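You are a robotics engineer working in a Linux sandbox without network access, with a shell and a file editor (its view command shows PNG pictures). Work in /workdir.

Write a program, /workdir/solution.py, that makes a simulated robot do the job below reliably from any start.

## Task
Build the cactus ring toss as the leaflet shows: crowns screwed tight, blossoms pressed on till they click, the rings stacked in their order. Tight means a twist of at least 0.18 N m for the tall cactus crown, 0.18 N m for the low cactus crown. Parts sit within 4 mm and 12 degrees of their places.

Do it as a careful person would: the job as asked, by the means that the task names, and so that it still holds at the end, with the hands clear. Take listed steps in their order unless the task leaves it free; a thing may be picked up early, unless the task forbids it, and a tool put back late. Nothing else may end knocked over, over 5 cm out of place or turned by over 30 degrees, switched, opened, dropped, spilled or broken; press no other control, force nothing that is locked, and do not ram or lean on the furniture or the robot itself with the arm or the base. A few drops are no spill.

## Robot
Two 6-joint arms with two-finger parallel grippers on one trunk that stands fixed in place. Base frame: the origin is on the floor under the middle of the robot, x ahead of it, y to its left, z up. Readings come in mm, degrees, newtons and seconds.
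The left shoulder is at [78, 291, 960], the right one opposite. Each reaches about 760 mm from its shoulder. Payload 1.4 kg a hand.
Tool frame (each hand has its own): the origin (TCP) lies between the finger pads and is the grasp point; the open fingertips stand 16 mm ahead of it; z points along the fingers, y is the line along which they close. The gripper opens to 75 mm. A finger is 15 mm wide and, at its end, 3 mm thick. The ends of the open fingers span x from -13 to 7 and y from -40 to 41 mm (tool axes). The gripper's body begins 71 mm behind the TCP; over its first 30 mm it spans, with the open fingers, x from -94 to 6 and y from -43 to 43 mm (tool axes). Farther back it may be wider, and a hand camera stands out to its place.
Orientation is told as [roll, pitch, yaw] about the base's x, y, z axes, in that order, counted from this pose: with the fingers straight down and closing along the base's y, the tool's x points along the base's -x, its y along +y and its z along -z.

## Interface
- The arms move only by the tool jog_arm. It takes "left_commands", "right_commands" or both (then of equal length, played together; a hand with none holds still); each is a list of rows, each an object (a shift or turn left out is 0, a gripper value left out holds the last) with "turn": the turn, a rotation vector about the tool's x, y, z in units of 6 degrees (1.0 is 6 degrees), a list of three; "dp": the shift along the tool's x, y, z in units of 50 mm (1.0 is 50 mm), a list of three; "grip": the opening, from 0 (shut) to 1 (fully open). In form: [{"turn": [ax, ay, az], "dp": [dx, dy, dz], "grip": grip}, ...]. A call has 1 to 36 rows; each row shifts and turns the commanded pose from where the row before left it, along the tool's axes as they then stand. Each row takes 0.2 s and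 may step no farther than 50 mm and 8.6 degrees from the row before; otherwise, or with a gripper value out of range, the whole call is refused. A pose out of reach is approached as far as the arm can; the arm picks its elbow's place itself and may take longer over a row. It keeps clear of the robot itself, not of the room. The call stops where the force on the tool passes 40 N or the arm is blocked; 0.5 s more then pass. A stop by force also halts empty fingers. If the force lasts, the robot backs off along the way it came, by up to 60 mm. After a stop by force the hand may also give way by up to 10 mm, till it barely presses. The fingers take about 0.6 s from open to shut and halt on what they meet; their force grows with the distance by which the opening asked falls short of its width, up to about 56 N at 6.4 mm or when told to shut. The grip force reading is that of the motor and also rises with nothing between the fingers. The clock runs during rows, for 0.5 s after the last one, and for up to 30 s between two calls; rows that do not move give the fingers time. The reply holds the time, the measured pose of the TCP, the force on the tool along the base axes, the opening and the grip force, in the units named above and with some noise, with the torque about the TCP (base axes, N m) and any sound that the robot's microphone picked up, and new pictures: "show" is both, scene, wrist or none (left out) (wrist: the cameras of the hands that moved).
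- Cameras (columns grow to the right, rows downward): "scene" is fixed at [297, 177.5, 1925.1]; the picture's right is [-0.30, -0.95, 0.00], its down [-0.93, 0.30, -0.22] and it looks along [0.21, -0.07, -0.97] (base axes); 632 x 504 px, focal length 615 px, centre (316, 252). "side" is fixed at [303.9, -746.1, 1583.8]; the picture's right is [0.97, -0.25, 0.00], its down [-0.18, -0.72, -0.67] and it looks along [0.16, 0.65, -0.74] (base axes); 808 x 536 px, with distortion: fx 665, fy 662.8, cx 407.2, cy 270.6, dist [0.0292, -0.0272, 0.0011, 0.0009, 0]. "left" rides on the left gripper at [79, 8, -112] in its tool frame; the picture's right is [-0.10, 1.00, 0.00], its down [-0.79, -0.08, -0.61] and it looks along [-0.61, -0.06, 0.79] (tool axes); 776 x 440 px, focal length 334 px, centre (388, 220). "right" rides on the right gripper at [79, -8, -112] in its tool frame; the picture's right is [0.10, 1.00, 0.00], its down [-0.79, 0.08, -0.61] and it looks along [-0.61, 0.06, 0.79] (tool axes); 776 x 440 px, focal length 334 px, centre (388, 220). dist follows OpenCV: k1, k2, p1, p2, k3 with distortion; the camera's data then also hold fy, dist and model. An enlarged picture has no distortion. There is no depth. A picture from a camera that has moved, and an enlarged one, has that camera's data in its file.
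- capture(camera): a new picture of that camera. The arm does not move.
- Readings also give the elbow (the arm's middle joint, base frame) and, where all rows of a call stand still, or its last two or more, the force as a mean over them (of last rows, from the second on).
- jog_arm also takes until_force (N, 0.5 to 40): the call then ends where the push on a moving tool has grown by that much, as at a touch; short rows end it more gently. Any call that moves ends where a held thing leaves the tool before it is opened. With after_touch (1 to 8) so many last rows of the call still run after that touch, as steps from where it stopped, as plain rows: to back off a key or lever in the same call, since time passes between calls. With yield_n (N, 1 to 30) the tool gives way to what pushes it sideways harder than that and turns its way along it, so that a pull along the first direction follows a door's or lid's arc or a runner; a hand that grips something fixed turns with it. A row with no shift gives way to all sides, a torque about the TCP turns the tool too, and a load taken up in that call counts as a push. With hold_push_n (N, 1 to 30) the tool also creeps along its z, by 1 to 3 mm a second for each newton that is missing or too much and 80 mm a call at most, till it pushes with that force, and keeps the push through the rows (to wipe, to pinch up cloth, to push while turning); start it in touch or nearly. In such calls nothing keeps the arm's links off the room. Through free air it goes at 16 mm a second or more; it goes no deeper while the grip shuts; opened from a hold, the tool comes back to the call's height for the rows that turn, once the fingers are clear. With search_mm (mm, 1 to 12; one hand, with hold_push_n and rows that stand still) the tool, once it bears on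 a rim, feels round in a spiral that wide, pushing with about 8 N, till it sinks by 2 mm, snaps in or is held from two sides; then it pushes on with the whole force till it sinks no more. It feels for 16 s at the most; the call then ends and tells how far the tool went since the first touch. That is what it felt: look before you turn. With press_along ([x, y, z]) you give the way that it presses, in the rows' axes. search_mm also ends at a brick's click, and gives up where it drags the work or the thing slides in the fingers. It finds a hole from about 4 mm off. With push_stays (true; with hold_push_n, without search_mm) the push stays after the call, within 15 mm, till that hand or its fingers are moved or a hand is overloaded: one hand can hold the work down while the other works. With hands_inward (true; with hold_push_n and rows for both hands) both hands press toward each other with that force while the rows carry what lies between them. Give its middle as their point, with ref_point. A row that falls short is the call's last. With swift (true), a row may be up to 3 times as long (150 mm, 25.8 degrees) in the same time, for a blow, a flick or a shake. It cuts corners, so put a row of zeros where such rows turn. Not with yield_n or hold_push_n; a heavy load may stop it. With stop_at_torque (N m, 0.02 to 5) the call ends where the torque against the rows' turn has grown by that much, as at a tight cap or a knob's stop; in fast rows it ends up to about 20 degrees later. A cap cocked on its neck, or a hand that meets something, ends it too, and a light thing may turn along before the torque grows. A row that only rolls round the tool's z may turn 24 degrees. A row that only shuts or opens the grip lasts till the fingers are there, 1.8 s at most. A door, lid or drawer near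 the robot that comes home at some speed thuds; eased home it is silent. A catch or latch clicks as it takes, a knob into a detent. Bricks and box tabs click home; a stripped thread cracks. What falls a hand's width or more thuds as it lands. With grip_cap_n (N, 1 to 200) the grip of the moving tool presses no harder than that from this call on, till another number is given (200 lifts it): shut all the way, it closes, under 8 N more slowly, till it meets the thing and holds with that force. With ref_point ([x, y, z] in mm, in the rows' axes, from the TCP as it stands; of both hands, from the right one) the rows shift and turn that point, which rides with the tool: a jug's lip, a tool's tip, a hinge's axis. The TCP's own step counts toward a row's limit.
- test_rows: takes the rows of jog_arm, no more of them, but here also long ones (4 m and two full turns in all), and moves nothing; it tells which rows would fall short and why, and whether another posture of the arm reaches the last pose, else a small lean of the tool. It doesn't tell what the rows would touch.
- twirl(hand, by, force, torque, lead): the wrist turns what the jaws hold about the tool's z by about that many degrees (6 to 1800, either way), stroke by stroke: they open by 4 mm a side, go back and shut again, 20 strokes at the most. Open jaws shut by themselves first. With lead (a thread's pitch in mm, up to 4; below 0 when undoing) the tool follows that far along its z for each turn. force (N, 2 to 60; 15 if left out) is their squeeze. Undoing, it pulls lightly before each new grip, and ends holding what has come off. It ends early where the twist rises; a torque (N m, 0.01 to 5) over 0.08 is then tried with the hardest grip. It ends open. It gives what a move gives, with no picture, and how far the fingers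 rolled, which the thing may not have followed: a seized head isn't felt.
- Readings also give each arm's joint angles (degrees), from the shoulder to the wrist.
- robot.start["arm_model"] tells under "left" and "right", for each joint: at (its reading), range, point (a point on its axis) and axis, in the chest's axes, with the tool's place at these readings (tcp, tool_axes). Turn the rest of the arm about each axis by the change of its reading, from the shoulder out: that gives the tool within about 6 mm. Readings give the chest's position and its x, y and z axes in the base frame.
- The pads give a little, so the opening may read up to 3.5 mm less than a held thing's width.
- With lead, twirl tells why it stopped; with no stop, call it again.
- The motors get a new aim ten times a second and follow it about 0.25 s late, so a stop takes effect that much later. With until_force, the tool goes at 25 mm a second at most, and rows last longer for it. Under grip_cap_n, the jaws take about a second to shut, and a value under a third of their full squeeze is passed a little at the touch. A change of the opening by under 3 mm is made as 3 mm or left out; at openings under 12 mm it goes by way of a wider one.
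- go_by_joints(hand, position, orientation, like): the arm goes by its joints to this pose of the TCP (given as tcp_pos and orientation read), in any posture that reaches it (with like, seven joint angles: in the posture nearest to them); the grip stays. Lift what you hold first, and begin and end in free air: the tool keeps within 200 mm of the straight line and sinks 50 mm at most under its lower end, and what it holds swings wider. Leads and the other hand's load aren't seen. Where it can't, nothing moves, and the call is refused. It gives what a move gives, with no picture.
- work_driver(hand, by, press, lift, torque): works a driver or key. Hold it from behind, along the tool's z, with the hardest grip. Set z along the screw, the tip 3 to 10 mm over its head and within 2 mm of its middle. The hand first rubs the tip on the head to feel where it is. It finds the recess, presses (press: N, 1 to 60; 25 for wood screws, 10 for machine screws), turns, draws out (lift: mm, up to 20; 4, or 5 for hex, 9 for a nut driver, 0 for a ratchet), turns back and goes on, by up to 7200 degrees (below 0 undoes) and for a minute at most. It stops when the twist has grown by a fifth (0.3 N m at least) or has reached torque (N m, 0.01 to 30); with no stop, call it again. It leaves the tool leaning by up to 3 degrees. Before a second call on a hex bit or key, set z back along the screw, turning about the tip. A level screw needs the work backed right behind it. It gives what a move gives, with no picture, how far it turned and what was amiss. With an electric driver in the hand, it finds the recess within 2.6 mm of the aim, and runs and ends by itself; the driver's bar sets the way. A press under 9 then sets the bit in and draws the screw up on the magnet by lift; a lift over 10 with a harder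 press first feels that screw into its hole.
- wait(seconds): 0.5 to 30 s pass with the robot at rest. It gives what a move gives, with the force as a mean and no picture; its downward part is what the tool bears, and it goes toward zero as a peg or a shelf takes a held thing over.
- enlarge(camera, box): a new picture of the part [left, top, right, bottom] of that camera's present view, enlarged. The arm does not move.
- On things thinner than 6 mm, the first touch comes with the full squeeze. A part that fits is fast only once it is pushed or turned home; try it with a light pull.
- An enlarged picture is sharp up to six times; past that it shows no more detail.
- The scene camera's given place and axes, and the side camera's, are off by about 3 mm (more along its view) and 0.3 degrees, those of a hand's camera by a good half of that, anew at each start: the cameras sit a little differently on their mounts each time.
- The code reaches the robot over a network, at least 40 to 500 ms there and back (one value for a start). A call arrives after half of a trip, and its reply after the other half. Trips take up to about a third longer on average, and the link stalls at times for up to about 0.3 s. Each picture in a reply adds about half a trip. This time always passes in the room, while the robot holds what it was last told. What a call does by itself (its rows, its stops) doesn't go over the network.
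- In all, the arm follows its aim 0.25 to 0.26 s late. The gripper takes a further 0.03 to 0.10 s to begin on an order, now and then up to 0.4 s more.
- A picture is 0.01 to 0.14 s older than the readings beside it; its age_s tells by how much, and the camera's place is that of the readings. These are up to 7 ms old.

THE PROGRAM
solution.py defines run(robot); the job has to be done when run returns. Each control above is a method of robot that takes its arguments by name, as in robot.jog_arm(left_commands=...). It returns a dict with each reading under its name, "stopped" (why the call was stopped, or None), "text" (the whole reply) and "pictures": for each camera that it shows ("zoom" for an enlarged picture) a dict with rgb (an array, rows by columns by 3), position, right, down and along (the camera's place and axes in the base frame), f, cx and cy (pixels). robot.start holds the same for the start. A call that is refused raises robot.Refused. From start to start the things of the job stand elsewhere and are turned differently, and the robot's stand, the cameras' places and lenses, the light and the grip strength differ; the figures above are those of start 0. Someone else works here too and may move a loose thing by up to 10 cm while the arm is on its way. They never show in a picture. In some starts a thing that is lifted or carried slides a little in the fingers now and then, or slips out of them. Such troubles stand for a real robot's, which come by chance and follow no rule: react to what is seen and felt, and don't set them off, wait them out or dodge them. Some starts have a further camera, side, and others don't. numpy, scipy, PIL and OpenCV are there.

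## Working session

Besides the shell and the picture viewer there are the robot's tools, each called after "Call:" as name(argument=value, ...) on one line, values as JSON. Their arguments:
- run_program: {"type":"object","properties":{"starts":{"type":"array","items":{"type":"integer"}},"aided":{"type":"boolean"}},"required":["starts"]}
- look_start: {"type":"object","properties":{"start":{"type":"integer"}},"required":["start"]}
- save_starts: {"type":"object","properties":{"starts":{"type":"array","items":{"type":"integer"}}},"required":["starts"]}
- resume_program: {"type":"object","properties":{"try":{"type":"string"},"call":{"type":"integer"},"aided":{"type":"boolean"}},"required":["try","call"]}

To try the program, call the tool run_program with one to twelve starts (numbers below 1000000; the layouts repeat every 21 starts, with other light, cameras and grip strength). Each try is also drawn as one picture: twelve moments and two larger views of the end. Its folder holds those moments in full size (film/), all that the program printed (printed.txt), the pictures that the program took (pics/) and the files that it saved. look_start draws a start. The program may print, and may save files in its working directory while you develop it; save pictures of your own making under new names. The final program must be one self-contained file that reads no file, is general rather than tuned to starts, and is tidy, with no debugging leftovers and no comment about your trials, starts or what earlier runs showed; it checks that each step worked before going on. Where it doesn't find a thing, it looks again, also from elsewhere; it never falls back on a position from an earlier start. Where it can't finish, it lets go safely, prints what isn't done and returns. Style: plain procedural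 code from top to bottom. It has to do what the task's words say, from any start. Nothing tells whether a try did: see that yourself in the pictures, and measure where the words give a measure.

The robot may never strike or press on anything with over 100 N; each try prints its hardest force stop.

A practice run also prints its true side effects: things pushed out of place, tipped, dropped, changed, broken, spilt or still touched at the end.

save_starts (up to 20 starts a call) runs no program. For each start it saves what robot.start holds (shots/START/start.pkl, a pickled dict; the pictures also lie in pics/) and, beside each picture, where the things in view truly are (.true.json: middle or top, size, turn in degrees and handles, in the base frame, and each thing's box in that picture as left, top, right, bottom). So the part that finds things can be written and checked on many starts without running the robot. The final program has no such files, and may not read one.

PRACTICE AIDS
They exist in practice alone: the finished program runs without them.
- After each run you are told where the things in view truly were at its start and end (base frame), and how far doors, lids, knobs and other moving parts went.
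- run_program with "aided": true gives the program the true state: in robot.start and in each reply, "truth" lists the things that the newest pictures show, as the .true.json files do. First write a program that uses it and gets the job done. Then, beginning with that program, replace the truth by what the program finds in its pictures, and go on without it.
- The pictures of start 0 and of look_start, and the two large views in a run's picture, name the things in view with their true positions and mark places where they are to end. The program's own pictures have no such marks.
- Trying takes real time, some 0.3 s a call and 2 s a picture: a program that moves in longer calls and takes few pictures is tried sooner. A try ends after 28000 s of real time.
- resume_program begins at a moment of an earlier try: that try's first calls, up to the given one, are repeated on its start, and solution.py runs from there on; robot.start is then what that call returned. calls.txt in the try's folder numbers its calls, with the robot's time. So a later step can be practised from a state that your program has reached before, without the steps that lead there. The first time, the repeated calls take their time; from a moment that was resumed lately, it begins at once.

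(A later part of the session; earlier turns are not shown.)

```bash
cd /workdir; cat src/p4_look.py
```

```text
# ---------------------------------------------------------------- looking

SIGHT = np.array([-0.34, 0, 0.94])  # the middle of what a hand camera sees past the fingers, in tool axes


def hide_arms(view, skip=None):
    """Blank out whatever the arms cover in a picture."""
    mask = np.zeros(view.labels.shape, np.uint8)
    for arm in world.arms:
        centres, radii = balls(arm, arm.q[None], arm.opening, load=False)
        if arm is not skip:
            paint(mask, view, centres[0], radii + (3 if arm.calibrated else 15))
            continue
        for side in (1, -1):
            wedge = np.array([[7, 0, 16], [-6, 0, 16], [7, 4, 16], [7, 25, -52], [-94, 0, -50], [7, 0, -60]])
            wedge = (wedge + [0, arm.opening / 2, 0]) * [1, side, 1]
            xy = pixels(view, placed(view.eye.T @ inverse(arm.mount), wedge)).astype(np.int32)
            cv2.fillConvexPoly(mask, cv2.convexHull(xy), 1)
        mask[int(view.centre[1] + 0.3 * view.f):] = 1
    view.labels[(cv2.dilate(mask, square(9)) > 0) & np.isin(view.labels, (TABLE, WHITE))] = OTHER
    return view


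def box_around(view, point):
    """The part of a whole picture that shows about 300 mm across, around the point."""
    size = np.array(view.rgb.shape[1::-1])
    part = size * min(0.5, 300 * view.f / norm(point - view.eye.T[:3, 3]) / size[0])
    start = np.clip(pixels(view, point[None])[0] - part / 2, 0, size - part)
    return [int(v) for v in (*start, *(start + part))]


def scene_view(point=None):
    """A picture from the scene camera, enlarged around the point if one is given."""
    if point is None:
        picture = world.robot.capture(camera='scene')['pictures']['scene']
    else:
        picture = world.robot.enlarge(camera='scene', box=box_around(world.overview, point))['pictures']['zoom']
    return hide_arms(new_view(picture, 'scene', world.scene_eye))


def look_closer(views, point):
    """Put an enlarged picture of the point before these views, unless one of them is that already."""
    if not any(in_picture(view, point, 0.17) for view in views if view is not world.overview):
        views.insert(0, scene_view(point))


def hand_view(arm, point=None):
    """A picture from the hand's camera, enlarged around the point if one is given."""
    if point is None:
        picture = world.robot.capture(camera=arm.name)['pictures'][arm.name]
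    else:
        whole = world.robot.start['pictures'][arm.name]
        lens = Record(eye=Record(T=tool_at(arm, arm.q) @ arm.mount), f=whole['f'], rgb=whole['rgb'],
                      centre=np.array([whole['cx'], whole['cy']]))
        picture = world.robot.enlarge(camera=arm.name, box=box_around(lens, point))['pictures']['zoom']
    follow_motors(arm, camera_pose(picture) @ inverse(arm.given_mount))
    eye = posed(inverse(arm.drift) @ tool_at(arm, arm.q) @ arm.mount, CALIBRATED if arm.calibrated else UNCALIBRATED)
    view = hide_arms(new_view(picture, arm.name, eye), skip=arm)
    view.q = arm.q
    return view


def trust_eye(arm, view):
    """From now on reckon the hand's place from where the fit has put its camera."""
    arm.drift = view.eye.T @ inverse(view.eye.expected)


def aim_camera(arm, target, yaw, tilt, distance, partner):
    """Bring the hand's camera to see the target, as nearly from the wished side and distance as may be.

    partner: postures of the other arm that must stay free. Tells whether a place was found.
    """
    turns, tips, steps = combinations(np.arange(-48, 49, 12), np.arange(-20, 21, 10), [0, 60, 130, 220, 330])
    poses = tool([0, 0, 0], yaw + turns, tilt + tips - 20)
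    sight = poses[:, :3, :3] @ SIGHT
    eyes = target - (distance + steps)[:, None] * sight
    q = joints_for(arm, shift(eyes - poses[:, :3, :3] @ arm.mount[:3, 3]) @ poses)
    cost = (turns / 25) ** 2 + np.abs(tips) / 15 + steps / 150
    usable = np.flatnonzero(leeway(q) > 5)
    if len(usable):
        lines = target - sight[usable, None] * np.arange(40, 260, 8.0)[:, None]
        centres, radii = balls(other(arm), partner[:1], other(arm).opening, load=False)
        free = (norm(lines[:, :, None] - centres[0, radii > 8], axis=-1) - radii[radii > 8]).min((1, 2))
        things = [t for t in world.things if t is not other(arm).held]
        cost[usable] += 3 * (np.minimum(free, room(lines, np.zeros(lines.shape[1]), things)) < 12)
        free = clearance(arm, q[usable], arm.opening, enough=60.0, partner=partner)
        usable = usable[free > (20 if arm.calibrated else 50)]
    for goal in q[usable[np.argsort(cost[usable])[:24:3]]]:
        if route(arm, goal) is not None:
            travel(arm, goal)
            return True
    return False


def bring_round(view):
    """Turn a camera whose direction is known only roughly till the map falls on the right colours."""
    points = np.vstack([placed(t.T, t.kind.probes[::2 if t.kind.colour == WOOD else 15]) for t in world.things])
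    colours = np.concatenate([[t.kind.colour] * len(t.kind.probes[::2 if t.kind.colour == WOOD else 15])
                              for t in world.things])
    grid = np.arange(-9, 9.1, 1.5)
    turns = Rotation.from_rotvec(np.column_stack(combinations(grid, grid, grid[2:-2:2])), degrees=True).as_matrix()
    p = local(view.eye.T, points) @ turns
    xy = view.centre + view.f * p[..., :2] / np.maximum(p[..., 2:], 1)
    scores = np.zeros(len(turns))
    for colour in set(colours) - {WHITE}:
        merit = (view.labels == colour) - 0.4 * (view.labels == TABLE)
        scores += sample(cv2.GaussianBlur(merit.astype(np.float32), (0, 0), 4), xy[:, colours == colour]).sum(1)
    view.eye.T[:3, :3] = view.eye.T[:3, :3] @ turns[scores.argmax()]


def fit_arm(arm, views):
    """Find the joint offsets, the shoulder's place and the camera's seat that explain these views."""
    def adopt(x):
        arm.offsets, arm.base, arm.mount = x[:6], nudged(arm.shoulder, np.r_[x[6:11], 0]), nudged(arm.given_mount, x[11:])

    def misfit(x):
        adopt(x)
        eyes = tool_at(arm, np.array([v.q for v in views])) @ arm.mount
        misses = np.array([w @ gap(eye, v.eye.T) for w, eye, v in zip(whiten, eyes, views)])
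        return np.r_[(misses / np.sqrt(1 + norm(misses, axis=1, keepdims=True) / 4)).ravel(), x / leeways]

    leeways = np.array([2.5] * 6 + [15, 8, 8, 0.4, 1] + [1.8] * 3 + [0.2] * 3)
    slack = np.diag([0.15] * 3 + [0.003] * 3)
    whiten = [np.linalg.cholesky(inverse(inverse(v.eye.firmness) + slack)).T for v in views]
    adopt(least_squares(misfit, np.zeros(17), x_scale=leeways).x)
    arm.calibrated = True
    for view in views:
        view.eye.T = tool_at(arm, view.q) @ arm.mount
        view.eye.expected, view.eye.play = view.eye.T.copy(), CALIBRATED


def face_board(views):
    """The board's outline is the same both ways round; its posts tell which way it lies."""
    posts = np.array([[x, 0, z] for x, top in ((TALL_POST, 130), (MID_POST, 84)) for z in range(40, top, 5)])
    ways = [world.board.T, world.board.T @ turn(Z, 180)]
    shown = [np.concatenate([seen_labels(v, placed(T, posts)) for v in views]) for T in ways]
    world.board.T = ways[np.argmax([np.sum(s == WOOD) - 2 * np.isin(s, (TABLE, WHITE)).sum() for s in shown])]
    world.board.expected = world.board.T.copy()


def find_leaflet(views):
    """Box in the broad patch behind the board where no camera has seen the bare table."""
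    centre = world.board.T[:3, 3]
    x, y = np.meshgrid(np.arange(70, 250, 4.0), np.arange(-520, 520, 4.0), indexing='ij')
    points = centre + np.stack([x, y, 0 * x], -1)
    labels = np.array([seen_labels(view, points) for view in views])
    paper, bare = (labels == WHITE).sum(0), (labels == TABLE).sum(0)
    covered = cv2.morphologyEx((paper > 1.5 * bare).astype(np.uint8), cv2.MORPH_CLOSE, square(9))
    covered = cv2.morphologyEx(covered, cv2.MORPH_OPEN, np.ones((7, 21), np.uint8))
    _, patches, boxes, _ = cv2.connectedComponentsWithStats(covered)
    lean, front, middle, half = 0.0, 85.0, 0.0, 220.0
    if len(boxes) > 1:
        patch = patches == 1 + boxes[1:, 4].argmax()
        across = np.flatnonzero(patch.any(0))
        side, edge = y[0, across], x[patch.argmax(0)[across], 0]
        lean = np.median((edge[len(edge) // 2:][:len(edge) // 2] - edge[:len(edge) // 2]) / (4 * (len(edge) // 2)))
        front = np.percentile(edge - lean * side, 30)
        foot = side[edge - lean * side < front + 14]
        middle, half = (foot.min() + foot.max()) / 2, np.ptp(foot) / 2 + 6

    def shape(a, b, c):
        return box_distance(a - 0.15 * c - 110, b, c - 150, [114, half, 150])

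    T = shift(centre + [front + lean * middle, middle, 0]) @ turn(Z, -np.degrees(np.arctan(lean)))
    box = Record(solid=shape, middle=np.array([130, 0, 150]), half=np.array([140, half, 150]))
    world.fences = [new_thing(box, T, FIXED)]


def review(views, things, least=0.7):
    """Fit these things to fresh views, and strike those from the map that the views don't bear out."""
    fit(views, with_landmarks(things), (3, 1.5, 0.8, 0.5))
    for thing in things:
        score, shown = agreement(best_views(views, thing), thing)
        if shown > 0.5 and thing is not world.board:
            thing.score = score
            if score < (least if thing.kind.colour == GREEN else 0.5):
                world.things.remove(thing)


def follow_board(views):
    """Find the board again, should it have been shifted; what is on it goes along."""
    board = world.board
    fit(views, assembly(), (5, 3, 1.5, 0.8), eyes=False)
    if agreement(views, board)[0] < 0.6:
        world.things.remove(board)
        found = identify(views, views[-1], board.T[:3, 3] + [0, 0, 12], [board.kind])
        world.things.append(board)
        if found and found.score > agreement(views, board)[0]:
            board.T = found.T @ turn(Z, 180 * (found.T[:3, 0] @ board.T[:3, 0] < 0))
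            for thing in assembly()[1:]:
                thing.T = board.T @ thing.seat


def survey():
    """With the arms aside, bring the map up to date from the scene camera. Gives the views taken."""
    for arm in sorted(world.arms, key=lambda a: -tool_at(a, a.q)[2, 3]):
        park(arm)
    world.overview = scene_view()
    views, doubtful = [world.overview], []
    if world.board:
        follow_board(views)
    for thing in (t for t in world.things if t is not world.board and not t.carrier):
        score, shown = agreement([world.overview], thing)
        thing.usual = score if thing.usual is None else thing.usual  # from above, part of it may be hidden for good
        if shown > 0.5 and score < min(0.6, 0.7 * thing.usual):
            doubtful.append(thing)
            look_closer(views, middle_of(thing))
    if doubtful:
        review(views, doubtful)
    discover(views, [WOOD])
    for colour in PART_COLOURS:
        for seed in blobs(world.overview, colour) if lacking(colour, 0.7) else []:
            look_closer(views, seed)
    discover(views)
    return views


def look_about(arm):
    """Hand pictures of the arm's half of the table from many postures."""
    views = []
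    for x, y, yaw, tilt, distance in ((-110, 380, 45, 35, 320), (60, 330, 5, 55, 400), (-170, 200, 0, 22, 330),
                                      (0, 60, -20, 60, 330), (-20, 170, -85, 42, 330), (-190, -40, -75, 38, 320),
                                      (0, 150, 25, 45, 330)):
        target = np.r_[world.back + [x - 70, y * arm.side], world.table]
        if aim_camera(arm, target, yaw * arm.side, tilt, distance, other(arm).q[None]):
            views.append(hand_view(arm))
    park(arm)
    return views


def look_for(arm, part):
    """Strike a part from the map and search for it with the hand's camera, around where it was."""
    world.things.remove(part)
    point, known, views = middle_of(part), list(world.things), []
    for aside in (0, 35 * arm.side, -35 * arm.side):
        if aim_camera(arm, point, bearing(point - arm.base[:3, 3]) + aside, 55, 270, other(arm).q[None]):
            views.insert(0, hand_view(arm))
            fit(views[:1], with_landmarks([]))
            world.things = list(known)
            discover(views, [part.kind.colour])
            found = [t for t in world.things if t not in known]
            for thing in found:
                thing.usual = None
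            if any(t.kind is part.kind and t.score > 0.85 for t in found):
                return


def get_bearings():
    """Map the table and learn how the arms and their cameras really stand."""
    above = survey()
    if world.board is None:
        for view in (view for arm in world.arms for view in look_about(arm)):
            discover([view], [WOOD])
        above = survey()
    if world.board is None:
        raise Trouble('the board is not to be seen')
    world.board.play = np.array([30, 30, 100, 0.05, 0.05, 30])
    fit(above, [world.board], eyes=False)
    rise = world.board.T[2, 3] - world.table
    world.table += rise
    world.board.play, world.board.expected = LEVEL, world.board.T.copy()
    for thing in world.things:
        thing.expected[2, 3] += rise * (thing is not world.board)
    fit(above, world.things, eyes=False)
    world.back = world.board.T[:2, 3] + [70, 0]
    world.fences = [new_thing(world.board.kind, world.board.T @ turn(Z, 180), FIXED)]
    own = [look_about(arm) for arm in world.arms]
    views = own[0] + own[1]
    for view in views:
        bring_round(view)
        fit([view], [new_thing(t.kind, t.T, FIXED) for t in world.things], (12, 8, 6, 4, 3, 2, 1.5, 1))
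    face_board(views)
    for arm, its in zip(world.arms, own):
        fit_arm(arm, its)
    world.scene_eye.play = np.array([3, 3, 4, 0.3, 0.3, 0.3])
    for last in (False, True):
        find_leaflet(above[-1:] + views)
        review(above + views, list(world.things), least=0.85 if last else 0.75)
        discover(above + views, (WOOD,) + PART_COLOURS)
        for view in views:
            view.eye.play = UNCALIBRATED
        fit(above + views, world.things, (3, 2, 1, 0.6, 0.5))
        for arm, its in zip(world.arms, own):
            fit_arm(arm, its)
    world.scene_eye.expected, world.scene_eye.play = world.scene_eye.T.copy(), FIXED
    for thing in world.things:
        thing.usual = None
    world.board.score, world.home = 1.0, world.board.T[:3, 3].copy()
    world.field = cv2.convexHull(np.vstack([placed(t.T, t.kind.sparse)[:, :2] for t in world.things]).astype(np.float32))


def set_up(robot):
    world.__dict__.update(robot=robot, things=[], board=None, fences=[], tints={}, reply=robot.start,
                          dice=np.random.default_rng(0), mishaps=0)
    world.arms = [new_arm('left', 1), new_arm('right', -1)]
    world.table = world.arms[0].shoulder[2, 3] - 240
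    world.back = np.array([520.0, 0.0])
    world.scene_eye = posed(camera_pose(robot.start['pictures']['scene']), FIXED)
```

```bash
cd /workdir; cat src/p5_plan.py
```

```text
# ---------------------------------------------------------------- planning grasps

REGRASP = 1.5  # what each taking or leaving of a part counts for, beside its strain
LEAD = 3.7  # how far a crown sinks as it is screwed down
HOVER = 18  # height over a post's top at which a part arrives


def gape(widths, goals=False):
    """How far the fingers stand apart beside a part: less so at its goal, where room is short."""
    return np.minimum(widths + np.where(goals, 10, 16), FULL_OPENING)


def backed(T, share=1.0):
    """The tool drawn back and up from a grasp, to where its camera looks at the part."""
    return raised(T @ shift([0, 0, -30 * share]), 35 * share)


def passage(tools, widths, rises, goals):
    """Tool poses and openings on the way to and from grasps: four with the fingers apart, three with the part."""
    poses = [backed(tools, share) for share in (0, 0.2, 0.5, 1)] + [raised(tools, rises * s) for s in (0.3, 0.65, 1)]
    return np.concatenate(poses), np.concatenate([gape(widths, goals)] * 4 + [widths] * 3)


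def strain(arm, poses):
    """How awkward these tool poses are for the arm; infinite where it can't take them."""
    q = joints_for(arm, poses)
    margin = leeway(q)
    return np.where(margin > 1, 5 / np.maximum(margin, 1) + (q[..., 4] / 70) ** 2 + (q[..., 5] / 130) ** 2, np.inf)


def options_at(what, places, others=(), rise=50, cost=0, goal=False):
    """Every arm and grip that could hold this kind of part at these places, which differ by level moves only."""
    tools = places[0] @ what.grips
    grips = np.flatnonzero(tools[:, 2, 2] < (0.05 if goal else -0.3))
    outmost = placed(tools[grips], np.array([[82, 0, -117], [5, 0, 13]]))[..., 2] - [17, 1.5]
    grips = grips[outmost.min(1) > world.table + 0.7]
    costs = np.array([[strain(arm, place @ what.grips[grips]) for place in places] for arm in world.arms])
    costs += REGRASP + cost + what.drawbacks[grips] / 2 + 2 * np.maximum(tools[grips, 2, 2] + 0.6, 0)
    costs += (0.5 if goal else 5) * tools[grips, 2, 1] ** 2
    costs += goal * 8 * np.maximum(tools[grips, 2, 0], 0) ** 0.5  # a camera above the part can't see the post
    reached = np.flatnonzero((costs < np.inf).any((0, 1)))
    for batch in np.array_split(reached, len(reached) // 60 + 1) if len(reached) else []:
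        points, radii = hand_balls(*passage(tools[grips[batch]], what.widths[grips[batch]], rise, goal), 0)
        own = room(points[:4 * len(batch)], radii, [new_thing(what, places[0], FIXED)], 4.0).reshape(4, -1).min(0)
        free = np.minimum(room(points, radii, others, 4.0), headroom(points, radii)).reshape(7, -1).min(0)
        costs[..., batch] += np.where((own > 1.5) & (free > 3), (4 - own) / 2, np.inf)
    hand, place, grip = np.nonzero(costs < np.inf)
    return Record(places=places, rises=np.full(len(places), rise), goals=np.full(len(places), goal),
                  hand=hand, place=place, grip=grips[grip], cost=costs[hand, place, grip])


def crowding(arm, part, poses, openings):
    """How tight each passage is for the whole arm; infinite where it doesn't fit."""
    q = joints_for(arm, poses)
    least = clearance(arm, q, openings, [t for t in world.things if t is not part], load=False, enough=10.0)
    least = np.where(leeway(q) > 1, least, 0).reshape(7, -1).min(0)
    return np.where(least > 3, np.maximum(10 - least, 0) / 4, np.inf)


def cheapest_way(part, start, ends, stages=(), topples=()):
    """The first move of the cheapest chain of grasps from the part's place to one of the ends, or None.

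    Places and grasps are the nodes of a graph. Its edges are tried for room only as they come into question.
    A part that is left at a place of the topples falls over into the like place of the stages.
    """
    groups = [start, *stages, *ends, *stages, *topples]
    places, rises, goals, hand, grip, cost = (np.concatenate([getattr(g, name) for g in groups])
                                              for name in ('places', 'rises', 'goals', 'hand', 'grip', 'cost'))
    firsts = np.cumsum([0] + [len(g.places) for g in groups])
    at = np.concatenate([g.place + first for g, first in zip(groups, firsts)])
    first_end, count = firsts[1 + len(stages)], firsts[1 + len(stages) + len(ends)]
    node = np.where(at < count, at, 1 + (at - count) % max(first_end - 1, 1))
    grasp, leaving = count + 2 * grip + hand, at >= first_end
    tail, head = np.where(leaving, grasp, node), np.where(leaving, node, grasp)
    size, tried = count + 2 * len(part.kind.grips), np.zeros(len(cost), bool)
    cost += world.mishaps * world.dice.random(size)[grasp]  # so that a move that failed is not simply repeated
    for _ in range(150):
        live = cost < np.inf
        graph = csr_matrix((cost[live], (tail[live], head[live])), shape=(size, size))
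        since = dijkstra(graph, True, 0)
        until, onward, _ = dijkstra(graph.T, True, np.arange(first_end, count), True, min_only=True)
        if until[0] == np.inf:
            return None
        used = live & (onward[tail] == head)
        chain = [0]
        while onward[chain[-1]] >= 0:
            chain.append(onward[chain[-1]])
        used &= np.isin(tail, chain)
        if tried[used].all():
            move = np.flatnonzero(used & (tail == chain[1]))[0]
            return Record(cost=until[0], arm=world.arms[hand[move]], part=part, grip=part.kind.grips[grip[move]],
                          width=part.kind.widths[grip[move]], rise=rises[0], to=places[at[move]], final=goals[at[move]])
        through = since[tail] + cost + until[head] - 9 * used - ((at == 0) | goals[at])
        batch = np.argsort(np.where(tried, np.inf, through))[:80]
        for which, arm in enumerate(world.arms):
            edges = batch[(hand[batch] == which) & ~tried[batch]]
            if len(edges):
                place, by = at[edges], grip[edges]
                way = passage(places[place] @ part.kind.grips[by], part.kind.widths[by], rises[place], goals[place])
                cost[edges] += crowding(arm, part, *way)
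        tried[batch] = True
    return None


def free_spots(what):
    """A few places on the table, among the things, with room to set such a part down."""
    x, y = combinations(np.arange(200, 800, 20.0), np.arange(-500, 500, 20.0))
    points = np.column_stack([x, y, np.full(len(x), world.table + 8)])
    points = points[[cv2.pointPolygonTest(world.field, (a, b), True) > 0.75 * what.radius for a, b in points[:, :2]]]
    space = room(points[:, None], np.array([what.radius]), world.things + world.fences, 50.0)
    reach = np.array([norm((points - arm.base[:3, 3])[:, :2], axis=1) for arm in world.arms])
    worth = space - 0.2 * np.abs(reach.min(0) - 440) - 0.1 * np.maximum(reach.max(0) - 600, 0)
    spots = []
    for point in points[space > 5][np.argsort(-worth[space > 5])]:
        if len(spots) < 6 and all(norm(point - spot) > 80 for spot in spots):
            spots.append(point)
    return np.array(spots).reshape(-1, 3) - [0, 0, 8]


def at_spots(what, rest, spots):
    """Poses of a part that lies in this way at each of the spots, in all turns."""
    spot, yaw = combinations(np.arange(len(spots)), np.arange(0, 360, 24))
    return shift(spots[spot]) @ turn(Z, yaw) @ shift(-placed(rest, what.middle[None])[0] * [1, 1, 0]) @ rest


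def stages(what):
    """Poses in which such a part can be set down for a new grasp: one set for each way it can lie."""
    spots = free_spots(what)
    return [at_spots(what, rest, spots) for rest in what.rests[:2 if family(what) in ('arm', 'crown') else 1] if len(spots)]


def goal_options(step):
    """Where a step's part may be let go: in any turn that fits, at its seat or somewhat above it."""
    seats = world.board.T @ shift([step.post, 0, step.height]) @ turn(Z, step.turns)
    near = [t for t in world.things if t is world.board or t.carrier] if len(seats) == 1 else []
    return [options_at(step.kind, raised(seats, drop), near, step.entry + HOVER - step.height - drop, drop / 20, True)
            for drop in step.drops]


def start_options(part):
    """How a part can be taken up. One that is caught on a post has to be lifted off it."""
    x, y, z = local(world.board.T, part.T[:3, 3])
    rise = max([50] + [top + HOVER - z for post, top in ((TALL_POST, 150), (MID_POST, 102)) if span(x - post, y) < 6])
    return options_at(part.kind, part.T[None], [t for t in world.things + world.fences if t is not part], rise)


def leaning(lying):
    """For poses of a cactus arm on its side, those in which it stands just too aslant to stay up and falls into them."""
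    side = np.sign(lying[0, 2, 1])
    aslant = turn(Y, 12) @ turn(X, 8 * side)
    aslant = shift([0, 12 * side, -placed(aslant, KINDS['cactus arm'].skin)[:, 2].min()]) @ aslant
    return lying @ inverse(KINDS['cactus arm'].rests[int(side < 0)]) @ aslant


def plan(step, parts):
    """The next move towards getting one of these parts to the step's seat, or None."""
    def best(ways):
        return min((way for way in ways if way), key=lambda way: way.cost, default=None)

    what, goals = step.kind, goal_options(step)
    starts = [(part, start) for part in parts for start in [start_options(part)] if len(start.cost)]
    # How the hole of a lying trunk is turned can't be seen, so such a one is first stood up.
    fallen = [(part, start) for part, start in starts if family(what) == 'trunk' and abs(part.T[2, 2]) < 0.95]
    starts = [pair for pair in starts if pair not in fallen]
    direct = best(cheapest_way(part, start, goals) for part, start in starts)
    if direct and direct.cost < 8 or not starts + fallen:
        return direct
    resting = [options_at(what, places) for places in stages(what)]
    topples = [options_at(what, leaning(group.places), cost=0.5) for group in resting if family(what) == 'arm']
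    return (best([direct] + [cheapest_way(part, start, goals, resting, topples) for part, start in starts])
            or best(cheapest_way(part, start, resting) for part, start in fallen if resting))


def can_be_moved(part):
    """Whether some grasp takes the part from where it is to a free place on the table."""
    return bool(cheapest_way(part, start_options(part), [options_at(part.kind, places) for places in stages(part.kind)]))


def way_to_open_ground(part):
    """A function that tells how far, and through how narrow places, the part has yet to slide from given points."""
    others = [t for t in world.things + world.fences if t is not part]
    x, y = np.meshgrid(np.arange(0, 1000, 10.0), np.arange(-800, 800, 10.0), indexing='ij')
    points = np.column_stack([x.ravel(), y.ravel(), np.full(x.size, world.table + 8)])
    space = room(points[:, None], np.zeros(1), others, 90.0).reshape(x.shape) / part.kind.radius
    inside = np.minimum(points[:, :2] - world.field.min(0), world.field.max(0) - points[:, :2]).min(1).reshape(x.shape)
    reach = np.min([span(x - arm.base[0, 3], y - arm.base[1, 3]) for arm in world.arms], axis=0)
    toll = 1 + 8 * np.clip(1.05 - space, 0, 0.5) + 20 * np.clip(3 - 4 * space, 0, 1)
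    toll += np.maximum(-inside, 0) / 25 + 30 * (inside < -45) + np.maximum(reach - 700, 0) / 15
    left = np.where((space > 1.1) & (reach < 560) & (x > 320) & (inside > 0), 10 * np.maximum(1.8 - space, 0), 999.0)
    for _ in range(60):
        left = np.minimum(left, np.minimum(cv2.erode(left, cv2.getStructuringElement(cv2.MORPH_CROSS, (3, 3))) + toll,
                                           cv2.erode(left, square(3)) + 1.41 * toll))
    return lambda at: sample(left.astype(np.float32), (at[None, :, 1::-1] + [800, 0]) / 10)[0]


def landing(part, tools):
    """By how much each tool pose must rise for the shut fingertips just to rest on the part, or else on the table."""
    edges = np.linspace(FINGER[[0, 1]], FINGER[[7, 5]], 7).reshape(-1, 4)
    tips, radii = placed(tools, np.vstack([edges[:, :3], edges[:, :3] * [1, -1, 1]])), np.tile(edges[:, 3], 2)
    floor = world.table + 1.5 - (tips[..., 2] - radii).min(1)
    rise = floor + 70
    for _ in range(12):
        points = local(part.T, tips + np.outer(rise, [0, 0, 1])[:, None])
        rise = np.maximum(rise - (part.kind.shape(*np.moveaxis(points, -1, 0)) - radii).min(1), floor)
    return rise


def plan_drag(part):
    """How shut fingertips can be set on or behind a part that no grasp can get at, to draw it nearer, or None."""
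    middle, body, left = middle_of(part), placed(part.T, part.kind.sparse), way_to_open_ground(part)
    arm = min(world.arms, key=lambda a: norm(middle - a.base[:3, 3]))
    others, dice, out = [t for t in world.things if t is not part], world.dice, (middle - arm.base[:3, 3]) * [1, 1, 0]
    moves = heading(dice.uniform(0, 360, 600)) * dice.uniform(25, 115, (600, 1))
    swept = (body + moves[:, None, None] * np.linspace(0.2, 1, 5)[:, None, None]).reshape(len(moves), -1, 3)
    slack = min(room(body[None], np.zeros(len(body)), others + world.fences)[0] - 2, 4)
    gains = left(middle[None]) - left(middle + moves)
    moves, gains = (values[(gains > -1) & (norm(out + moves, axis=1) < max(norm(out) - 10, 690))
                           & (room(swept, np.zeros(swept.shape[1]), others + world.fences) > slack)] for values in (moves, gains))
    tips = dice.uniform(body.min(0) - [15, 15, 0], body.max(0) + [15, 15, 0], (250000, 3))
    tips = tips[np.abs(part.kind.shape(*local(part.T, tips).T) - 4) < 5]
    yaw, tilt, roll = dice.uniform([-40, -20 if norm(out) < 620 else 35, -90], [40, 75, 90], (len(tips), 3)).T
    tools = tool(tips, bearing(out) + yaw, tilt, roll) @ shift([0, 0, -15])
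    tools = tools[strain(arm, tools) < 6][:6000]
    if len(moves) == 0 or len(tools) == 0:
        return None
    tools, which = raised(tools, landing(part, tools)), dice.integers(len(moves), size=len(tools))
    moves, gains, tips = moves[which], gains[which], placed(tools, np.array([[0, 0, 15]]))[:, 0]

    # The more the fingertips would have to climb to slip over the part, the better they hold; best by the pads' edges.
    climb = np.min([np.max([landing(part, shift(unit(moves) * slip + np.cross(unit(moves), [0, 0, error])) @ tools)
                            for slip in (5, 10)], axis=0) for error in (-3, 3)], axis=0)
    climb[tips[:, 2] + climb < body[:, 2].max() / 4 + world.table * 3 / 4 + 6] = -np.inf  # on bare table
    lever = np.abs(np.cross(tips - body.mean(0), unit(moves))[:, 2])
    costs = (strain(arm, tools) + strain(arm, shift(moves) @ tools)) / 6
    costs += np.maximum(5 - climb, 0) / 1.5 + np.maximum(13 - climb, 0) / 5
    costs += 10 * np.maximum(np.abs(tools[:, 2, 1]) - 0.3, 0) + lever / 15 - np.minimum(gains, 18) / 4
    # Pressed on its near slope, a part that is barely in reach would slip out of it.
    slant = landing(part, shift(-2 * unit(out)) @ tools) - landing(part, shift(-5 * unit(out)) @ tools)
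    costs += np.clip(slant, 0, 2) * max(norm(out) - 700, 0) / 25
    ways, start = [], part.T
    for i in np.argsort(costs)[:min(700, np.sum(costs < np.inf))]:
        poses = shift(np.outer(np.linspace(0, 1, 7), moves[i])) @ tools[i]
        if len(ways) < 6 and all(norm(moves[i] - way.move) > 20 for way in ways):
            q = joints_for(arm, np.r_[poses, [backed(tools[i]), raised(poses[-1], 40)]])
            if min(clearance(arm, q, 0.0, others, enough=10.0).min(), leeway(q).min() + 4) > 5:
                part.T = shift(moves[i]) @ start
                ways.append(Record(arm=arm, part=part, grip=inverse(start) @ tools[i], move=moves[i],
                                   cost=costs[i] - 1.5 * can_be_moved(part), press=np.clip(3.5 - climb[i] / 2, 0, 1.5)))
                part.T = start
    return min(ways, key=lambda way: way.cost, default=None)


def plan_pull():
    """How the board can be drawn nearer by a trunk or the barrel that sits on it, or None."""
    board = world.board
    others = [t for t in world.things if t not in assembly()]
    rim = placed(board.T, board.kind.skin[board.kind.skin[:, 2] < BOARD_TOP])
    slack = min(room(rim[None], np.zeros(len(rim)), others)[0] - 1, 5)
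    handles = [t for t in assembly() if t.kind.name in ('long trunk', 'barrel')]
    for handle in sorted(handles, key=lambda t: abs(t.seat[0, 3])):
        lever, grips = (handle.T - board.T)[:3, 3], []
        options = options_at(handle.kind, handle.T[None], rise=0)
        for i in np.argsort(options.cost)[:100]:
            arm, grip = world.arms[options.hand[i]], handle.kind.grips[options.grip[i]]
            poses = np.array([backed(handle.T @ grip, share) for share in (0, 0.4, 1)])
            if clearance(arm, joints_for(arm, poses), 53.0, [t for t in world.things if t is not handle]).min() > 4:
                grips.append((arm, grip, poses))
        for length, direction in zip(*combinations([40, 30, 20], [180, 160, 200, 140, 220])):
            move = heading(direction) * length
            # Pulled off its middle, the board swings round as well.
            swing = np.degrees(np.cross(lever, move)[2] / (110 ** 2 + lever @ lever))
            motion = shift(move) @ swung(np.eye(4), handle.T[:3, 3], swing)
            swept = np.array([placed(motion, rim), (rim + placed(motion, rim)) / 2])
            if room(swept, np.zeros(len(rim)), others).min() < slack or norm((motion @ board.T)[:3, 3] - world.home) > 45:
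                continue
            for arm, grip, poses in grips:
                q = joints_for(arm, np.r_[poses, shift(move) @ poses])
                if min(clearance(arm, q, 53.0, others).min(), leeway(q).min() + 3) > 4:
                    return Record(arm=arm, part=handle, grip=grip, width=handle.kind.widths[0], move=move, motion=motion)
    return None


def leaflet_steps():
    """The leaflet's order. Heights count from the board's foot: the part's seat, and the top that it must pass."""
    def step(name, post, height, entry, turns=np.arange(0, 360, 15), drops=(0,)):
        return Record(kind=KINDS[name], post=post, height=height, entry=entry, turns=np.array(turns), drops=drops,
                      part=None, turned=0, done=False)

    quarters = [0, 90, 180, 270]
    return [step('long trunk', TALL_POST, 24, 150, quarters, (1, 12, 25, 45)),
            step('long trunk', MID_POST, 24, 102, quarters, (1, 12, 25)),
            step('cactus arm', TALL_POST, 64, 150, [180], (1, 15, 35)),
            step('cactus arm', MID_POST, 64, 102, [0], (1,)),
            step('short trunk', TALL_POST, 90, 150, quarters, (1, 12, 25)),
            step('cactus arm', TALL_POST, 112, 150, [0], (1,)),
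            step('tall crown', TALL_POST, 138 + LEAD, 150),
            step('low crown', MID_POST, 90 + LEAD, 102),
            step('pink blossom', TALL_POST, 196, 203),
            step('yellow blossom', MID_POST, 124, 131),
            step('barrel', PEG, 24, 45)] + [
        step(name + ' ring', PEG, 24 + 11 * i, 88, drops=(2, 9, 18))
        for i, name in enumerate(('red', 'orange', 'white', 'blue'))]
```

```bash
cd /workdir; cat src/p6_work.py
```

```text
# ---------------------------------------------------------------- taking and leaving

PATIENCE = 7  # mishaps in one step
FAR = 660  # a post farther than this from both shoulders is hard to work on
SQUEEZE = {'trunk': 18, 'arm': 40, 'crown': 20, 'blossom': 35, 'barrel': 20, 'ring': 12}  # N


def read_hole(views, trunk):
    """Turn a standing trunk on the map so that it matches the square hole seen in its top."""
    x, y = np.meshgrid(np.arange(-13, 13.1, 0.5), np.arange(-13, 13.1, 0.5), indexing='ij')
    top = placed(trunk.T, np.stack([x, y, 0 * x + trunk.kind.height], -1))
    total = 0j
    for view in views:
        if np.mean(seen_labels(view, top) == GREEN) > 0.85 and unit(view.eye.T[:3, 3] - top[0, 0])[2] > 0.45:
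            shade = cv2.GaussianBlur(sample(view.rgb[..., 1].astype(np.float32), pixels(view, top)), (0, 0), 1.5)
            edges = (np.gradient(shade, axis=0) + 1j * np.gradient(shade, axis=1))[span(x, y) < 10.5]
            total += np.sum(edges ** 4 / (np.abs(edges) ** 2 + 1e-6))
    step = np.degrees(np.angle(total)) / 4
    trunk.T, trunk.expected = trunk.T @ turn(Z, step), trunk.expected @ turn(Z, step)
    return step


def approach(way, opening, above):
    """Bring the hand before a part and look at it from close by. Gives the pose in which the tool is to meet it."""
    arm, part = way.arm, way.part
    arm.gape = opening
    set_fingers(arm, opening)
    travel(arm, joints_for(arm, backed(part.T @ way.grip)))
    view = hand_view(arm)
    fit(above + [view], with_landmarks(assembly() if part.carrier else [part]), focus=middle_of(part))
    if agreement([view], part)[0] < 0.5:
        if not part.carrier:
            look_for(arm, part)
        raise Trouble('the %s is not where it was' % part.kind.name)
    trust_eye(arm, view)
    arm.escape = tool_at(arm, arm.goal)
    return part.T @ way.grip


def close_on(way, above):
    """Grip a part as planned. Gives the tool's pose."""
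    arm, T = way.arm, approach(way, gape(way.width), above)
    glide(arm, backed(T, 0.45), 40)
    glide(arm, T, 20)
    settle(arm)
    set_fingers(arm, 0, grip_cap_n=SQUEEZE[family(way.part.kind)])
    if not -6 < arm.opening - way.width < 4:
        way.part.usual = 1.0
        raise Trouble('the fingers did not close on the %s' % way.part.kind.name)
    return T


def take(way, above):
    """Grip a part and lift it."""
    arm, T = way.arm, close_on(way, above)
    arm.held, arm.grasp, arm.width = way.part, inverse(way.grip), way.width
    arm.taken, arm.escape = way.part.T.copy(), raised(T, way.rise)
    glide(arm, arm.escape, 40)
    arm.escape = None


def drag(way, above):
    """Draw a part over the table with the shut fingertips, and see where it has got to."""
    arm, T = way.arm, approach(way, 0.0, above)
    glide(arm, raised(T, 25), 40)
    glide(arm, raised(T, 9), 15)
    path = straight(arm, raised(T, gap(tool_at(arm, arm.goal), tool_at(arm, arm.q))[2]), 8)
    play(arm, rows_along(arm, path, np.outer(eased(len(path)), bear_down(arm, way.press))))
    legs = int(norm(way.move) / 25) + 1
    for _ in range(legs):
        T = shift(way.move / legs) @ T
        arm.escape = raised(T, 40)
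        play(arm, rows_along(arm, straight(arm, T, 20), bear_down(arm, way.press)))
        if tool_at(arm, arm.q)[2, 3] < T[2, 3] - 9:  # the fingertips have slid off
            break
        way.part.T = shift(way.move / legs) @ way.part.T
    glide(arm, arm.escape, 30)
    arm.escape = None
    look_for(arm, way.part)


def pull_board(way, above):
    """Draw the board nearer by a part that sits on it."""
    T = close_on(way, above)
    glide(way.arm, shift(way.move) @ T, 15)
    for thing in assembly():
        thing.T, thing.expected = way.motion @ thing.T, way.motion @ thing.expected
    let_go(way.arm)


def held_pose(arm):
    return tool_at(arm, arm.q) @ arm.grasp


def sight(arm, focus, watcher=None):
    """Measure how the held part lies in the fingers, and where it stands to the board."""
    part = arm.held
    views = [hand_view(arm)] + ([hand_view(watcher, focus)] if watcher else [])
    eye = views[0].eye
    part.carrier, part.seat, part.play = eye, inverse(arm.mount) @ arm.grasp, IN_HAND
    part.T = eye.T @ part.seat
    fit(views, with_landmarks([part] + assembly() * bool(watcher)), focus=focus)
    part.carrier = None
    trust_eye(arm, views[0])
    arm.grasp = arm.mount @ inverse(eye.T) @ part.T
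    if agreement(views, part)[0] < (0.15 if part.kind.colour == WHITE else 0.4):  # the leaflet is white as well
        raise Trouble('the %s is not seen in the fingers as it should be' % part.kind.name)
    return views


def let_go(arm):
    """Open the fingers and draw them back to where the camera sees what they held."""
    if arm.held:
        arm.held.T = held_pose(arm)
    arm.held, arm.escape = None, backed(tool_at(arm, arm.q))
    set_fingers(arm, arm.gape)
    glide(arm, arm.escape, 35)
    arm.escape = None


def set_down(arm, place):
    """Stand or lay the held part on the table in this pose."""
    part = arm.held
    travel(arm, joints_for(arm, raised(place, 45) @ inverse(arm.grasp)))
    try:
        sight(arm, held_pose(arm)[:3, 3])
    except Trouble:
        pass
    arm.escape, arm.gape = tool_at(arm, arm.goal), gape(arm.width)
    glide(arm, raised(place, 8) @ inverse(arm.grasp), 35)
    glide(arm, raised(place, -1.5) @ inverse(arm.grasp), 12)
    let_go(arm)
    part.T, part.expected, part.play = place.copy(), place.copy(), RESTING


def set_aside(arm):
    """Put the held part down wherever that is easiest: as it can rest if may be, or else as it was taken."""
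    part = arm.held
    spots = free_spots(part.kind)
    as_taken = shift(-arm.taken[:3, 3]) @ arm.taken
    as_taken = raised(as_taken, -placed(as_taken, part.kind.skin)[:, 2].min())
    for drop, sets in ((0, stages(part.kind)), (0, [at_spots(part.kind, as_taken, spots)]), (5, stages(part.kind)),
                       (8, [at_spots(part.kind, as_taken, spots)]), (22, [at_spots(part.kind, as_taken, spots)])):
        places = raised(np.concatenate(sets + [np.zeros((0, 4, 4))]), drop)
        tools = places @ inverse(arm.grasp)
        costs = strain(arm, tools) + 5 * tools[:, 2, 1] ** 2 + norm(tools[:, :3, 3] - held_pose(arm)[:3, 3], axis=1) / 300
        best = np.argsort(costs)[:min(80, np.sum(costs < np.inf))]
        if len(best):
            costs = costs[best] + crowding(arm, part, *passage(tools[best], np.full(len(best), arm.width), 45, False))
            if costs.min() < np.inf:
                return set_down(arm, places[best[costs.argmin()]])
    raise Trouble('no place to put the %s down' % part.kind.name)


def recover():
    """After a mishap, get both hands clear and empty."""
    for arm in world.arms:
        if arm.held and arm.opening < arm.width - 7:
            world.things.remove(arm.held)
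            arm.held = None
        if not arm.held and arm.opening < arm.gape - 3:
            set_fingers(arm, arm.gape)
        if arm.escape is not None:
            escape, arm.escape = arm.escape, None
            glide(arm, escape, 30)
    for arm in world.arms:
        if arm.held:
            park(other(arm))
            set_aside(arm)


# ---------------------------------------------------------------- putting parts on

def post_watcher(arm, target, poses):
    """Bring the other hand's camera to see the target from the side, clear of the arm in all these poses."""
    own = bearing(target - (poses[0] @ arm.mount)[:3, 3])
    across = bearing(target - other(arm).base[:3, 3])
    for yaw in sorted((own + 75, own - 75), key=lambda a: abs(wrapped(a - across))):
        if aim_camera(other(arm), target, yaw, 68, 280, joints_for(arm, np.array(poses))):
            return other(arm)
    raise Trouble('no place to watch from')


def on_post(step, height, spin):
    """The pose of a part on the step's post at this height, going by whatever it has to pass over there."""
    T = world.board.T @ shift([step.post, 0, height]) @ turn(Z, spin)
    for thing in assembly()[1:]:
        top = placed(thing.T, np.array([[0, 0, thing.kind.height]]))[0]
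        if family(thing.kind) in ('crown', 'barrel') and norm((top - T[:3, 3])[:2]) < 8:
            T[:2, 3] = top[:2]
    return T


def lower(arm, place, stride=4):
    """Lower the held part straight to this pose, a stride at a time. Tells whether nothing held it up."""
    height = (tool_at(arm, arm.goal) @ arm.grasp)[2, 3] - place[2, 3]
    for left in np.linspace(height, 0, int(abs(height) / stride) + 2)[1:]:
        glide(arm, raised(place, left) @ inverse(arm.grasp), 2.5 * stride)
        if held_pose(arm)[2, 3] - place[2, 3] - left > (stride if left else 4):
            return False
    return True


def feel_round(arm, place, wiggle, laps=10):
    """Slide the held part round on a rim, ever wider and leaning on it lightly, till it sinks."""
    phase = np.linspace(0, 2, 25)[1:]
    for lap in range(0, laps, 2):
        size = 0.1 * (lap + phase)
        poses = shift(heading(360 * phase) * (0.8 + 4.2 * size[:, None])) @ place
        poses = poses @ turn(Z, wiggle * np.sqrt(size) * np.sin(3 * np.pi * phase))
        lean = np.outer(np.minimum(0.5 + 8 * size, 2), bear_down(arm, 1))
        play(arm, rows_along(arm, joints_along(arm, poses @ inverse(arm.grasp)), lean))
        if held_pose(arm)[2, 3] < place[2, 3] - 4:
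            break
    glide(arm, raised(place, held_pose(arm)[2, 3] - place[2, 3]) @ inverse(arm.grasp), 10)


def bear_down(arm, force):
    """What must be added to the joints' commands for the tool to press down with that force."""
    heights = tool_at(arm, arm.goal + np.vstack([np.eye(6), -np.eye(6)]) / 2)[:, 2, 3]
    return -force * np.degrees(heights[:6] - heights[6:]) / 1000 / STIFFNESS


def press_home(arm, T):
    """Press the part that the tool holds at T straight down, harder each time, till it is heard to snap on."""
    swell = np.r_[np.arange(1, 11), 10, 10, np.arange(9, -1, -1)] / 10
    for attempt, force in enumerate((18, 22, 22, 25, 25, 28, 28, 32)):
        if attempt and attempt % 2 == 0:  # let it right itself on the pin
            set_fingers(arm, arm.gape)
            glide(arm, raised(T, 5), 12)
            glide(arm, T, 8)
            settle(arm)
            set_fingers(arm, 0, grip_cap_n=SQUEEZE['blossom'])
        try:
            play(arm, rows_along(arm, [joints_for(arm, T)] * len(swell), np.outer(swell, bear_down(arm, force))))
        except Trouble:
            pass
        if any(sound in world.reply['text'] for sound in ('snap', 'click')):
            return True
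    return False


def find_on_post(step, spin, views):
    """The step's part, fitted to these views on its post. Its rise tells how far it stands above its seat."""
    def tried(rise):
        thing = new_thing(step.kind, on_post(step, step.height + rise, spin), ON_POST)
        fit(views, [thing], (3, 1.5, 0.8, 0.5), eyes=False)
        thing.score = agreement(views, thing)[0]
        thing.rise = local(world.board.T, thing.T[:3, 3])[2] - step.height
        return thing

    seat = on_post(step, step.height, spin)
    fit(views, with_landmarks(assembly()) + [new_thing(step.kind, seat, ON_POST)], focus=seat[:3, 3])
    found = tried(0)
    if found.score < 0.7:
        found = max([found] + [tried(rise) for rise in range(8, int(step.entry - step.height) + 8, 8)], key=merit)
    return found


def check_seat(arm, step, spin, loose):
    """See whether the part that was let go sits in its place, and enter it on the map as it is."""
    watcher = other(arm)
    middle = on_post(step, step.height + step.kind.middle[2], spin)[:3, 3]
    found = find_on_post(step, spin, [hand_view(arm), hand_view(watcher, middle)])
    if found.score < 0.6 or found.rise > 3.2:
        world.things.append(found)
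        park(arm)
        aim_camera(watcher, middle, bearing(middle - watcher.base[:3, 3]), 62, 230, arm.q[None])
        views = [hand_view(watcher), hand_view(watcher, middle), scene_view(middle)]
        world.things.remove(found)
        found = find_on_post(step, spin, views)
    if found.score < 0.45:
        raise Trouble('the %s did not stay on' % step.kind.name)
    world.things.append(found)
    if found.rise > 3.2 or loose:
        raise Trouble('the %s is not down in its place' % step.kind.name)
    found.carrier, found.play = world.board, MOUNTED
    found.seat = shift([step.post, 0, step.height]) @ turn(Z, spin)
    step.part = found


def put_on(arm, step, place):
    """Line the held part up over its post, lower it, let go and check its seat."""
    part, name = arm.held, family(step.kind)
    relative = inverse(world.board.T) @ place
    spin, release = bearing(relative[:3, 0]), relative[2, 3]
    square = name in ('trunk', 'arm')
    last_rim = step.entry - STUD * square

    def tool_for(height):
        return on_post(step, height, spin) @ inverse(arm.grasp)

    def measure():
        views = sight(arm, on_post(step, step.entry - 7 * square, spin)[:3, 3], watcher)
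        if max(agreement(views, thing, 0.15 if thing.carrier else 0.002)[0] for thing in assembly()) < 0.45:
            raise Trouble('the board is not where it was')
        arm.escape = tool_for(step.entry + HOVER)
        return part.T[2, 3] - world.board.T[2, 3]

    mouth = on_post(step, step.entry, spin)[:3, 3]
    travel(arm, joints_for(arm, tool_for(step.entry + HOVER)))
    watcher = post_watcher(arm, mouth, [tool_for(step.entry), tool_for(step.entry + HOVER), tool_for(release),
                                        backed(tool_for(release))])
    measure()
    glide(arm, tool_for(step.entry + 6), 15)
    foot = measure()
    for attempt in range(6):
        rim = step.entry if foot > step.entry - 4 else last_rim
        glide(arm, tool_for(rim + 2.5), 10)
        settle(arm, 0.8)
        if attempt % 3:
            feel_round(arm, on_post(step, rim - 0.5, spin), 9 * square)
        lower(arm, on_post(step, max(last_rim - 10, release - 1), spin))
        foot = measure()
        if foot < last_rim - (2 if name == 'blossom' else 3.5):
            break
    else:
        raise Trouble('the %s does not go on' % part.kind.name)
    arm.gape, loose = gape(arm.width, True), False
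    if name == 'blossom':
        glide(arm, tool_for(foot), 10)
        arm.held, arm.escape = None, backed(tool_at(arm, arm.q))
        loose = not press_home(arm, tool_for(foot))
    elif foot > release + 4:
        for _ in range(3):
            if lower(arm, on_post(step, release, spin), 15):
                break
            feel_round(arm, on_post(step, held_pose(arm)[2, 3] - world.board.T[2, 3], spin), 5, laps=2)
    let_go(arm)
    world.things.remove(part)
    check_seat(arm, step, spin, loose)


# ---------------------------------------------------------------- screwing

THREAD, TIGHT = 1080, 0.18  # degrees till a crown is down, and N m


def plan_strokes(crown):
    """The arm, and its first pose and sweep, for turning a crown clockwise in strokes as long as may be."""
    yaws, holds = np.arange(100, -101, -5), (22, 34) if crown.kind.height > 50 else (16,)
    best = None
    for arm in world.arms:
        for hold, tilt in zip(*combinations(holds, np.arange(36, 91, 6))):
            tools = tool(crown.T[:3, 3] + [0, 0, hold], yaws, tilt) @ shift([0.6, 0, -4])
            costs = strain(arm, tools)
            fine = np.flatnonzero(costs < 3)
            if len(fine) < 4:
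                continue
            q = joints_for(arm, np.concatenate([tools[fine], backed(tools[fine])]))
            free = clearance(arm, q, 43.0, [t for t in world.things if t is not crown], enough=10.0)
            costs[fine[np.minimum(free, leeway(q) + 3).reshape(2, -1).min(0) < 6]] = np.inf
            for first, count in zip(*combinations(fine, np.arange(4, 20))):
                run = costs[first:first + count]
                cost = 5 / (count - 1) * 4 + run.max() + tilt / 60
                if len(run) == count and run.max() < 3 and (best is None or cost < best.cost):
                    best = Record(cost=cost, arm=arm, grip=inverse(crown.T) @ tools[first], sweep=5.0 * (count - 1))
    return best


def stroke(arm, start, centre, sweep, pace, torque):
    """Grip, turn clockwise about the centre, let go and swing back. Gives the angle, and whether the torque ended it."""
    shares = eased(int(sweep / pace) + 2)
    poses = raised(swung(start, centre, -sweep * shares), -shares)
    set_fingers(arm, 0, grip_cap_n=40)
    if not 28 < arm.opening < 38:
        raise Trouble('the fingers did not close on the crown')
    try:
        play(arm, rows_along(arm, joints_along(arm, poses)), stop_at_torque=torque)
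    except Trouble as trouble:
        if 'torque' not in str(trouble):
            raise
    resisted, angle = bool(world.reply['stopped']), gap(start, tool_at(arm, arm.q))[5]
    set_fingers(arm, arm.gape)
    poses = swung(start, centre, angle * (eased(int(abs(angle) / 7) + 2) - 1))
    play(arm, rows_along(arm, joints_along(arm, poses)))
    return angle, resisted


def screw_tight(step, way):
    """Turn a crown that sits on its stud till it is down, then tighten it."""
    arm, grip, crown = way.arm, way.grip, step.part
    arm.gape = 43.0
    set_fingers(arm, arm.gape)
    start = crown.T @ grip
    travel(arm, joints_for(arm, backed(start)))
    ends = [swung(start, crown.T[:3, 3], -way.sweep * share) for share in (0.5, 0, 1)]
    watcher = post_watcher(arm, middle_of(crown), ends + [backed(start)])
    yaw = bearing(crown.T[:3, 0])

    def aim():
        views = [hand_view(arm), hand_view(watcher, middle_of(crown))]
        crown.play = np.array([0.5, 0.5, 3, 0.7, 0.7, 2])
        fit(views, with_landmarks(assembly()), focus=middle_of(crown))
        if agreement(views, crown)[0] < 0.4:
            raise Trouble('the %s is not where it was' % crown.kind.name)
        trust_eye(arm, views[0])
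        centre = placed(crown.T, np.array([[0, 0, 20.0]]))[0] - [0, 0, 20]
        T = shift(centre) @ turn(Z, yaw) @ grip
        arm.escape = backed(T)
        glide(arm, T, 25)
        return T, centre

    strokes = firm = 0
    while firm < 3 and step.turned < 2 * THREAD:
        if strokes % 5 == 0 or firm:
            start, centre = aim()
        pace = 3 if firm or THREAD - 60 < step.turned + way.sweep < THREAD + 300 else 6
        angle, resisted = stroke(arm, start, centre, way.sweep, pace, TIGHT + (0.08 if firm else 0.04))
        strokes, firm = strokes + 1, resisted * (firm + 1 if angle < 20 else 1)
        step.turned += max(angle, 10)
    let_go(arm)
    if not firm:
        crown.carrier, step.part, step.turned = None, None, 0
        raise Trouble('the %s has not taken the thread' % crown.kind.name)
    if step.turned < 0.65 * THREAD:
        raise Trouble('the %s turns hard before it is down' % crown.kind.name)
    crown.seat[2, 3] -= LEAD
    crown.play, step.done = MOUNTED, True


# ---------------------------------------------------------------- the job

def candidates(what, above):
    """The loose parts of this kind; where the scene camera shows none, the hands look for them."""
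    if not any(t.kind is what for t in loose_parts()):
        views = [view for arm in world.arms for view in look_about(arm)]
        fit(views, with_landmarks([]))
        discover(above + views, [what.colour])
    parts = [t for t in loose_parts() if t.kind is what]
    if not parts:
        raise Trouble('no %s is to be seen' % what.name)
    return parts


def make_way(parts, above):
    """No grasp takes any of these parts to its seat. Bring the board or else one of the parts into better reach."""
    stuck = [part for part in parts if not can_be_moved(part)]
    way = plan_pull() if not parts or stuck != parts else None
    if way:
        return pull_board(way, above)
    for part in sorted(stuck, key=lambda t: norm(middle_of(t) - [400, 0, world.table])):
        way = plan_drag(part)
        if way:
            return drag(way, above)
    raise Trouble('out of reach')


def advance(step):
    """Make the next move of a step, from a fresh look at the table."""
    above = survey()
    posts = placed(world.board.T, np.outer([TALL_POST, MID_POST, PEG], [1, 0, 0]))
    reach = np.min([norm((posts - arm.base[:3, 3])[:, :2], axis=1) for arm in world.arms], axis=0)
    way = plan_pull() if reach.max() > FAR and len(assembly()) > 2 else None
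    if way:
        return pull_board(way, above)
    if step.part:
        way = plan_strokes(step.part)
        return screw_tight(step, way) if way else make_way([], above)
    parts = candidates(step.kind, above)
    for part in parts:
        look_closer(above, middle_of(part))
        if family(part.kind) == 'trunk' and part.T[2, 2] > 0.95:
            fit(above, with_landmarks([part]), (2, 1, 0.5), eyes=False)
            read_hole(above, part)
    way = plan(step, parts)
    if way is None:
        return make_way(parts, above)
    take(way, above)
    if way.final:
        put_on(way.arm, step, way.to)
        step.done = family(step.kind) != 'crown'
    else:
        set_down(way.arm, way.to)


def carry_out(step):
    """Work at a step till it is done; after a mishap, clear up and go on from how things then stand."""
    world.mishaps, upset = 0, False
    for _ in range(40):
        try:
            if upset:
                recover()
            upset = False
            advance(step)
        except (Trouble, world.robot.Refused) as trouble:
            print('%s: %s' % (step.kind.name, trouble))
            world.mishaps, upset = world.mishaps + 1, True
        if step.done or world.mishaps > PATIENCE:
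            return


def clear_hands():
    """Leave both hands empty and out of the way."""
    for _ in range(3):
        try:
            recover()
            for arm in world.arms:
                park(arm)
            return
        except (Trouble, world.robot.Refused) as trouble:
            print(trouble)
    world.robot.jog_arm(left_commands=[{'grip': 1.0}], right_commands=[{'grip': 1.0}])


def run(robot):
    set_up(robot)
    steps = leaflet_steps()
    try:
        get_bearings()
        for step in steps:
            carry_out(step)
            if not step.done:
                break
    except (Trouble, robot.Refused) as trouble:
        print(trouble)
    clear_hands()
    missing = [step.kind.name for step in steps if not step.done]
    print('Not put on: ' + ', '.join(missing) if missing else 'The ring toss is built.')
```

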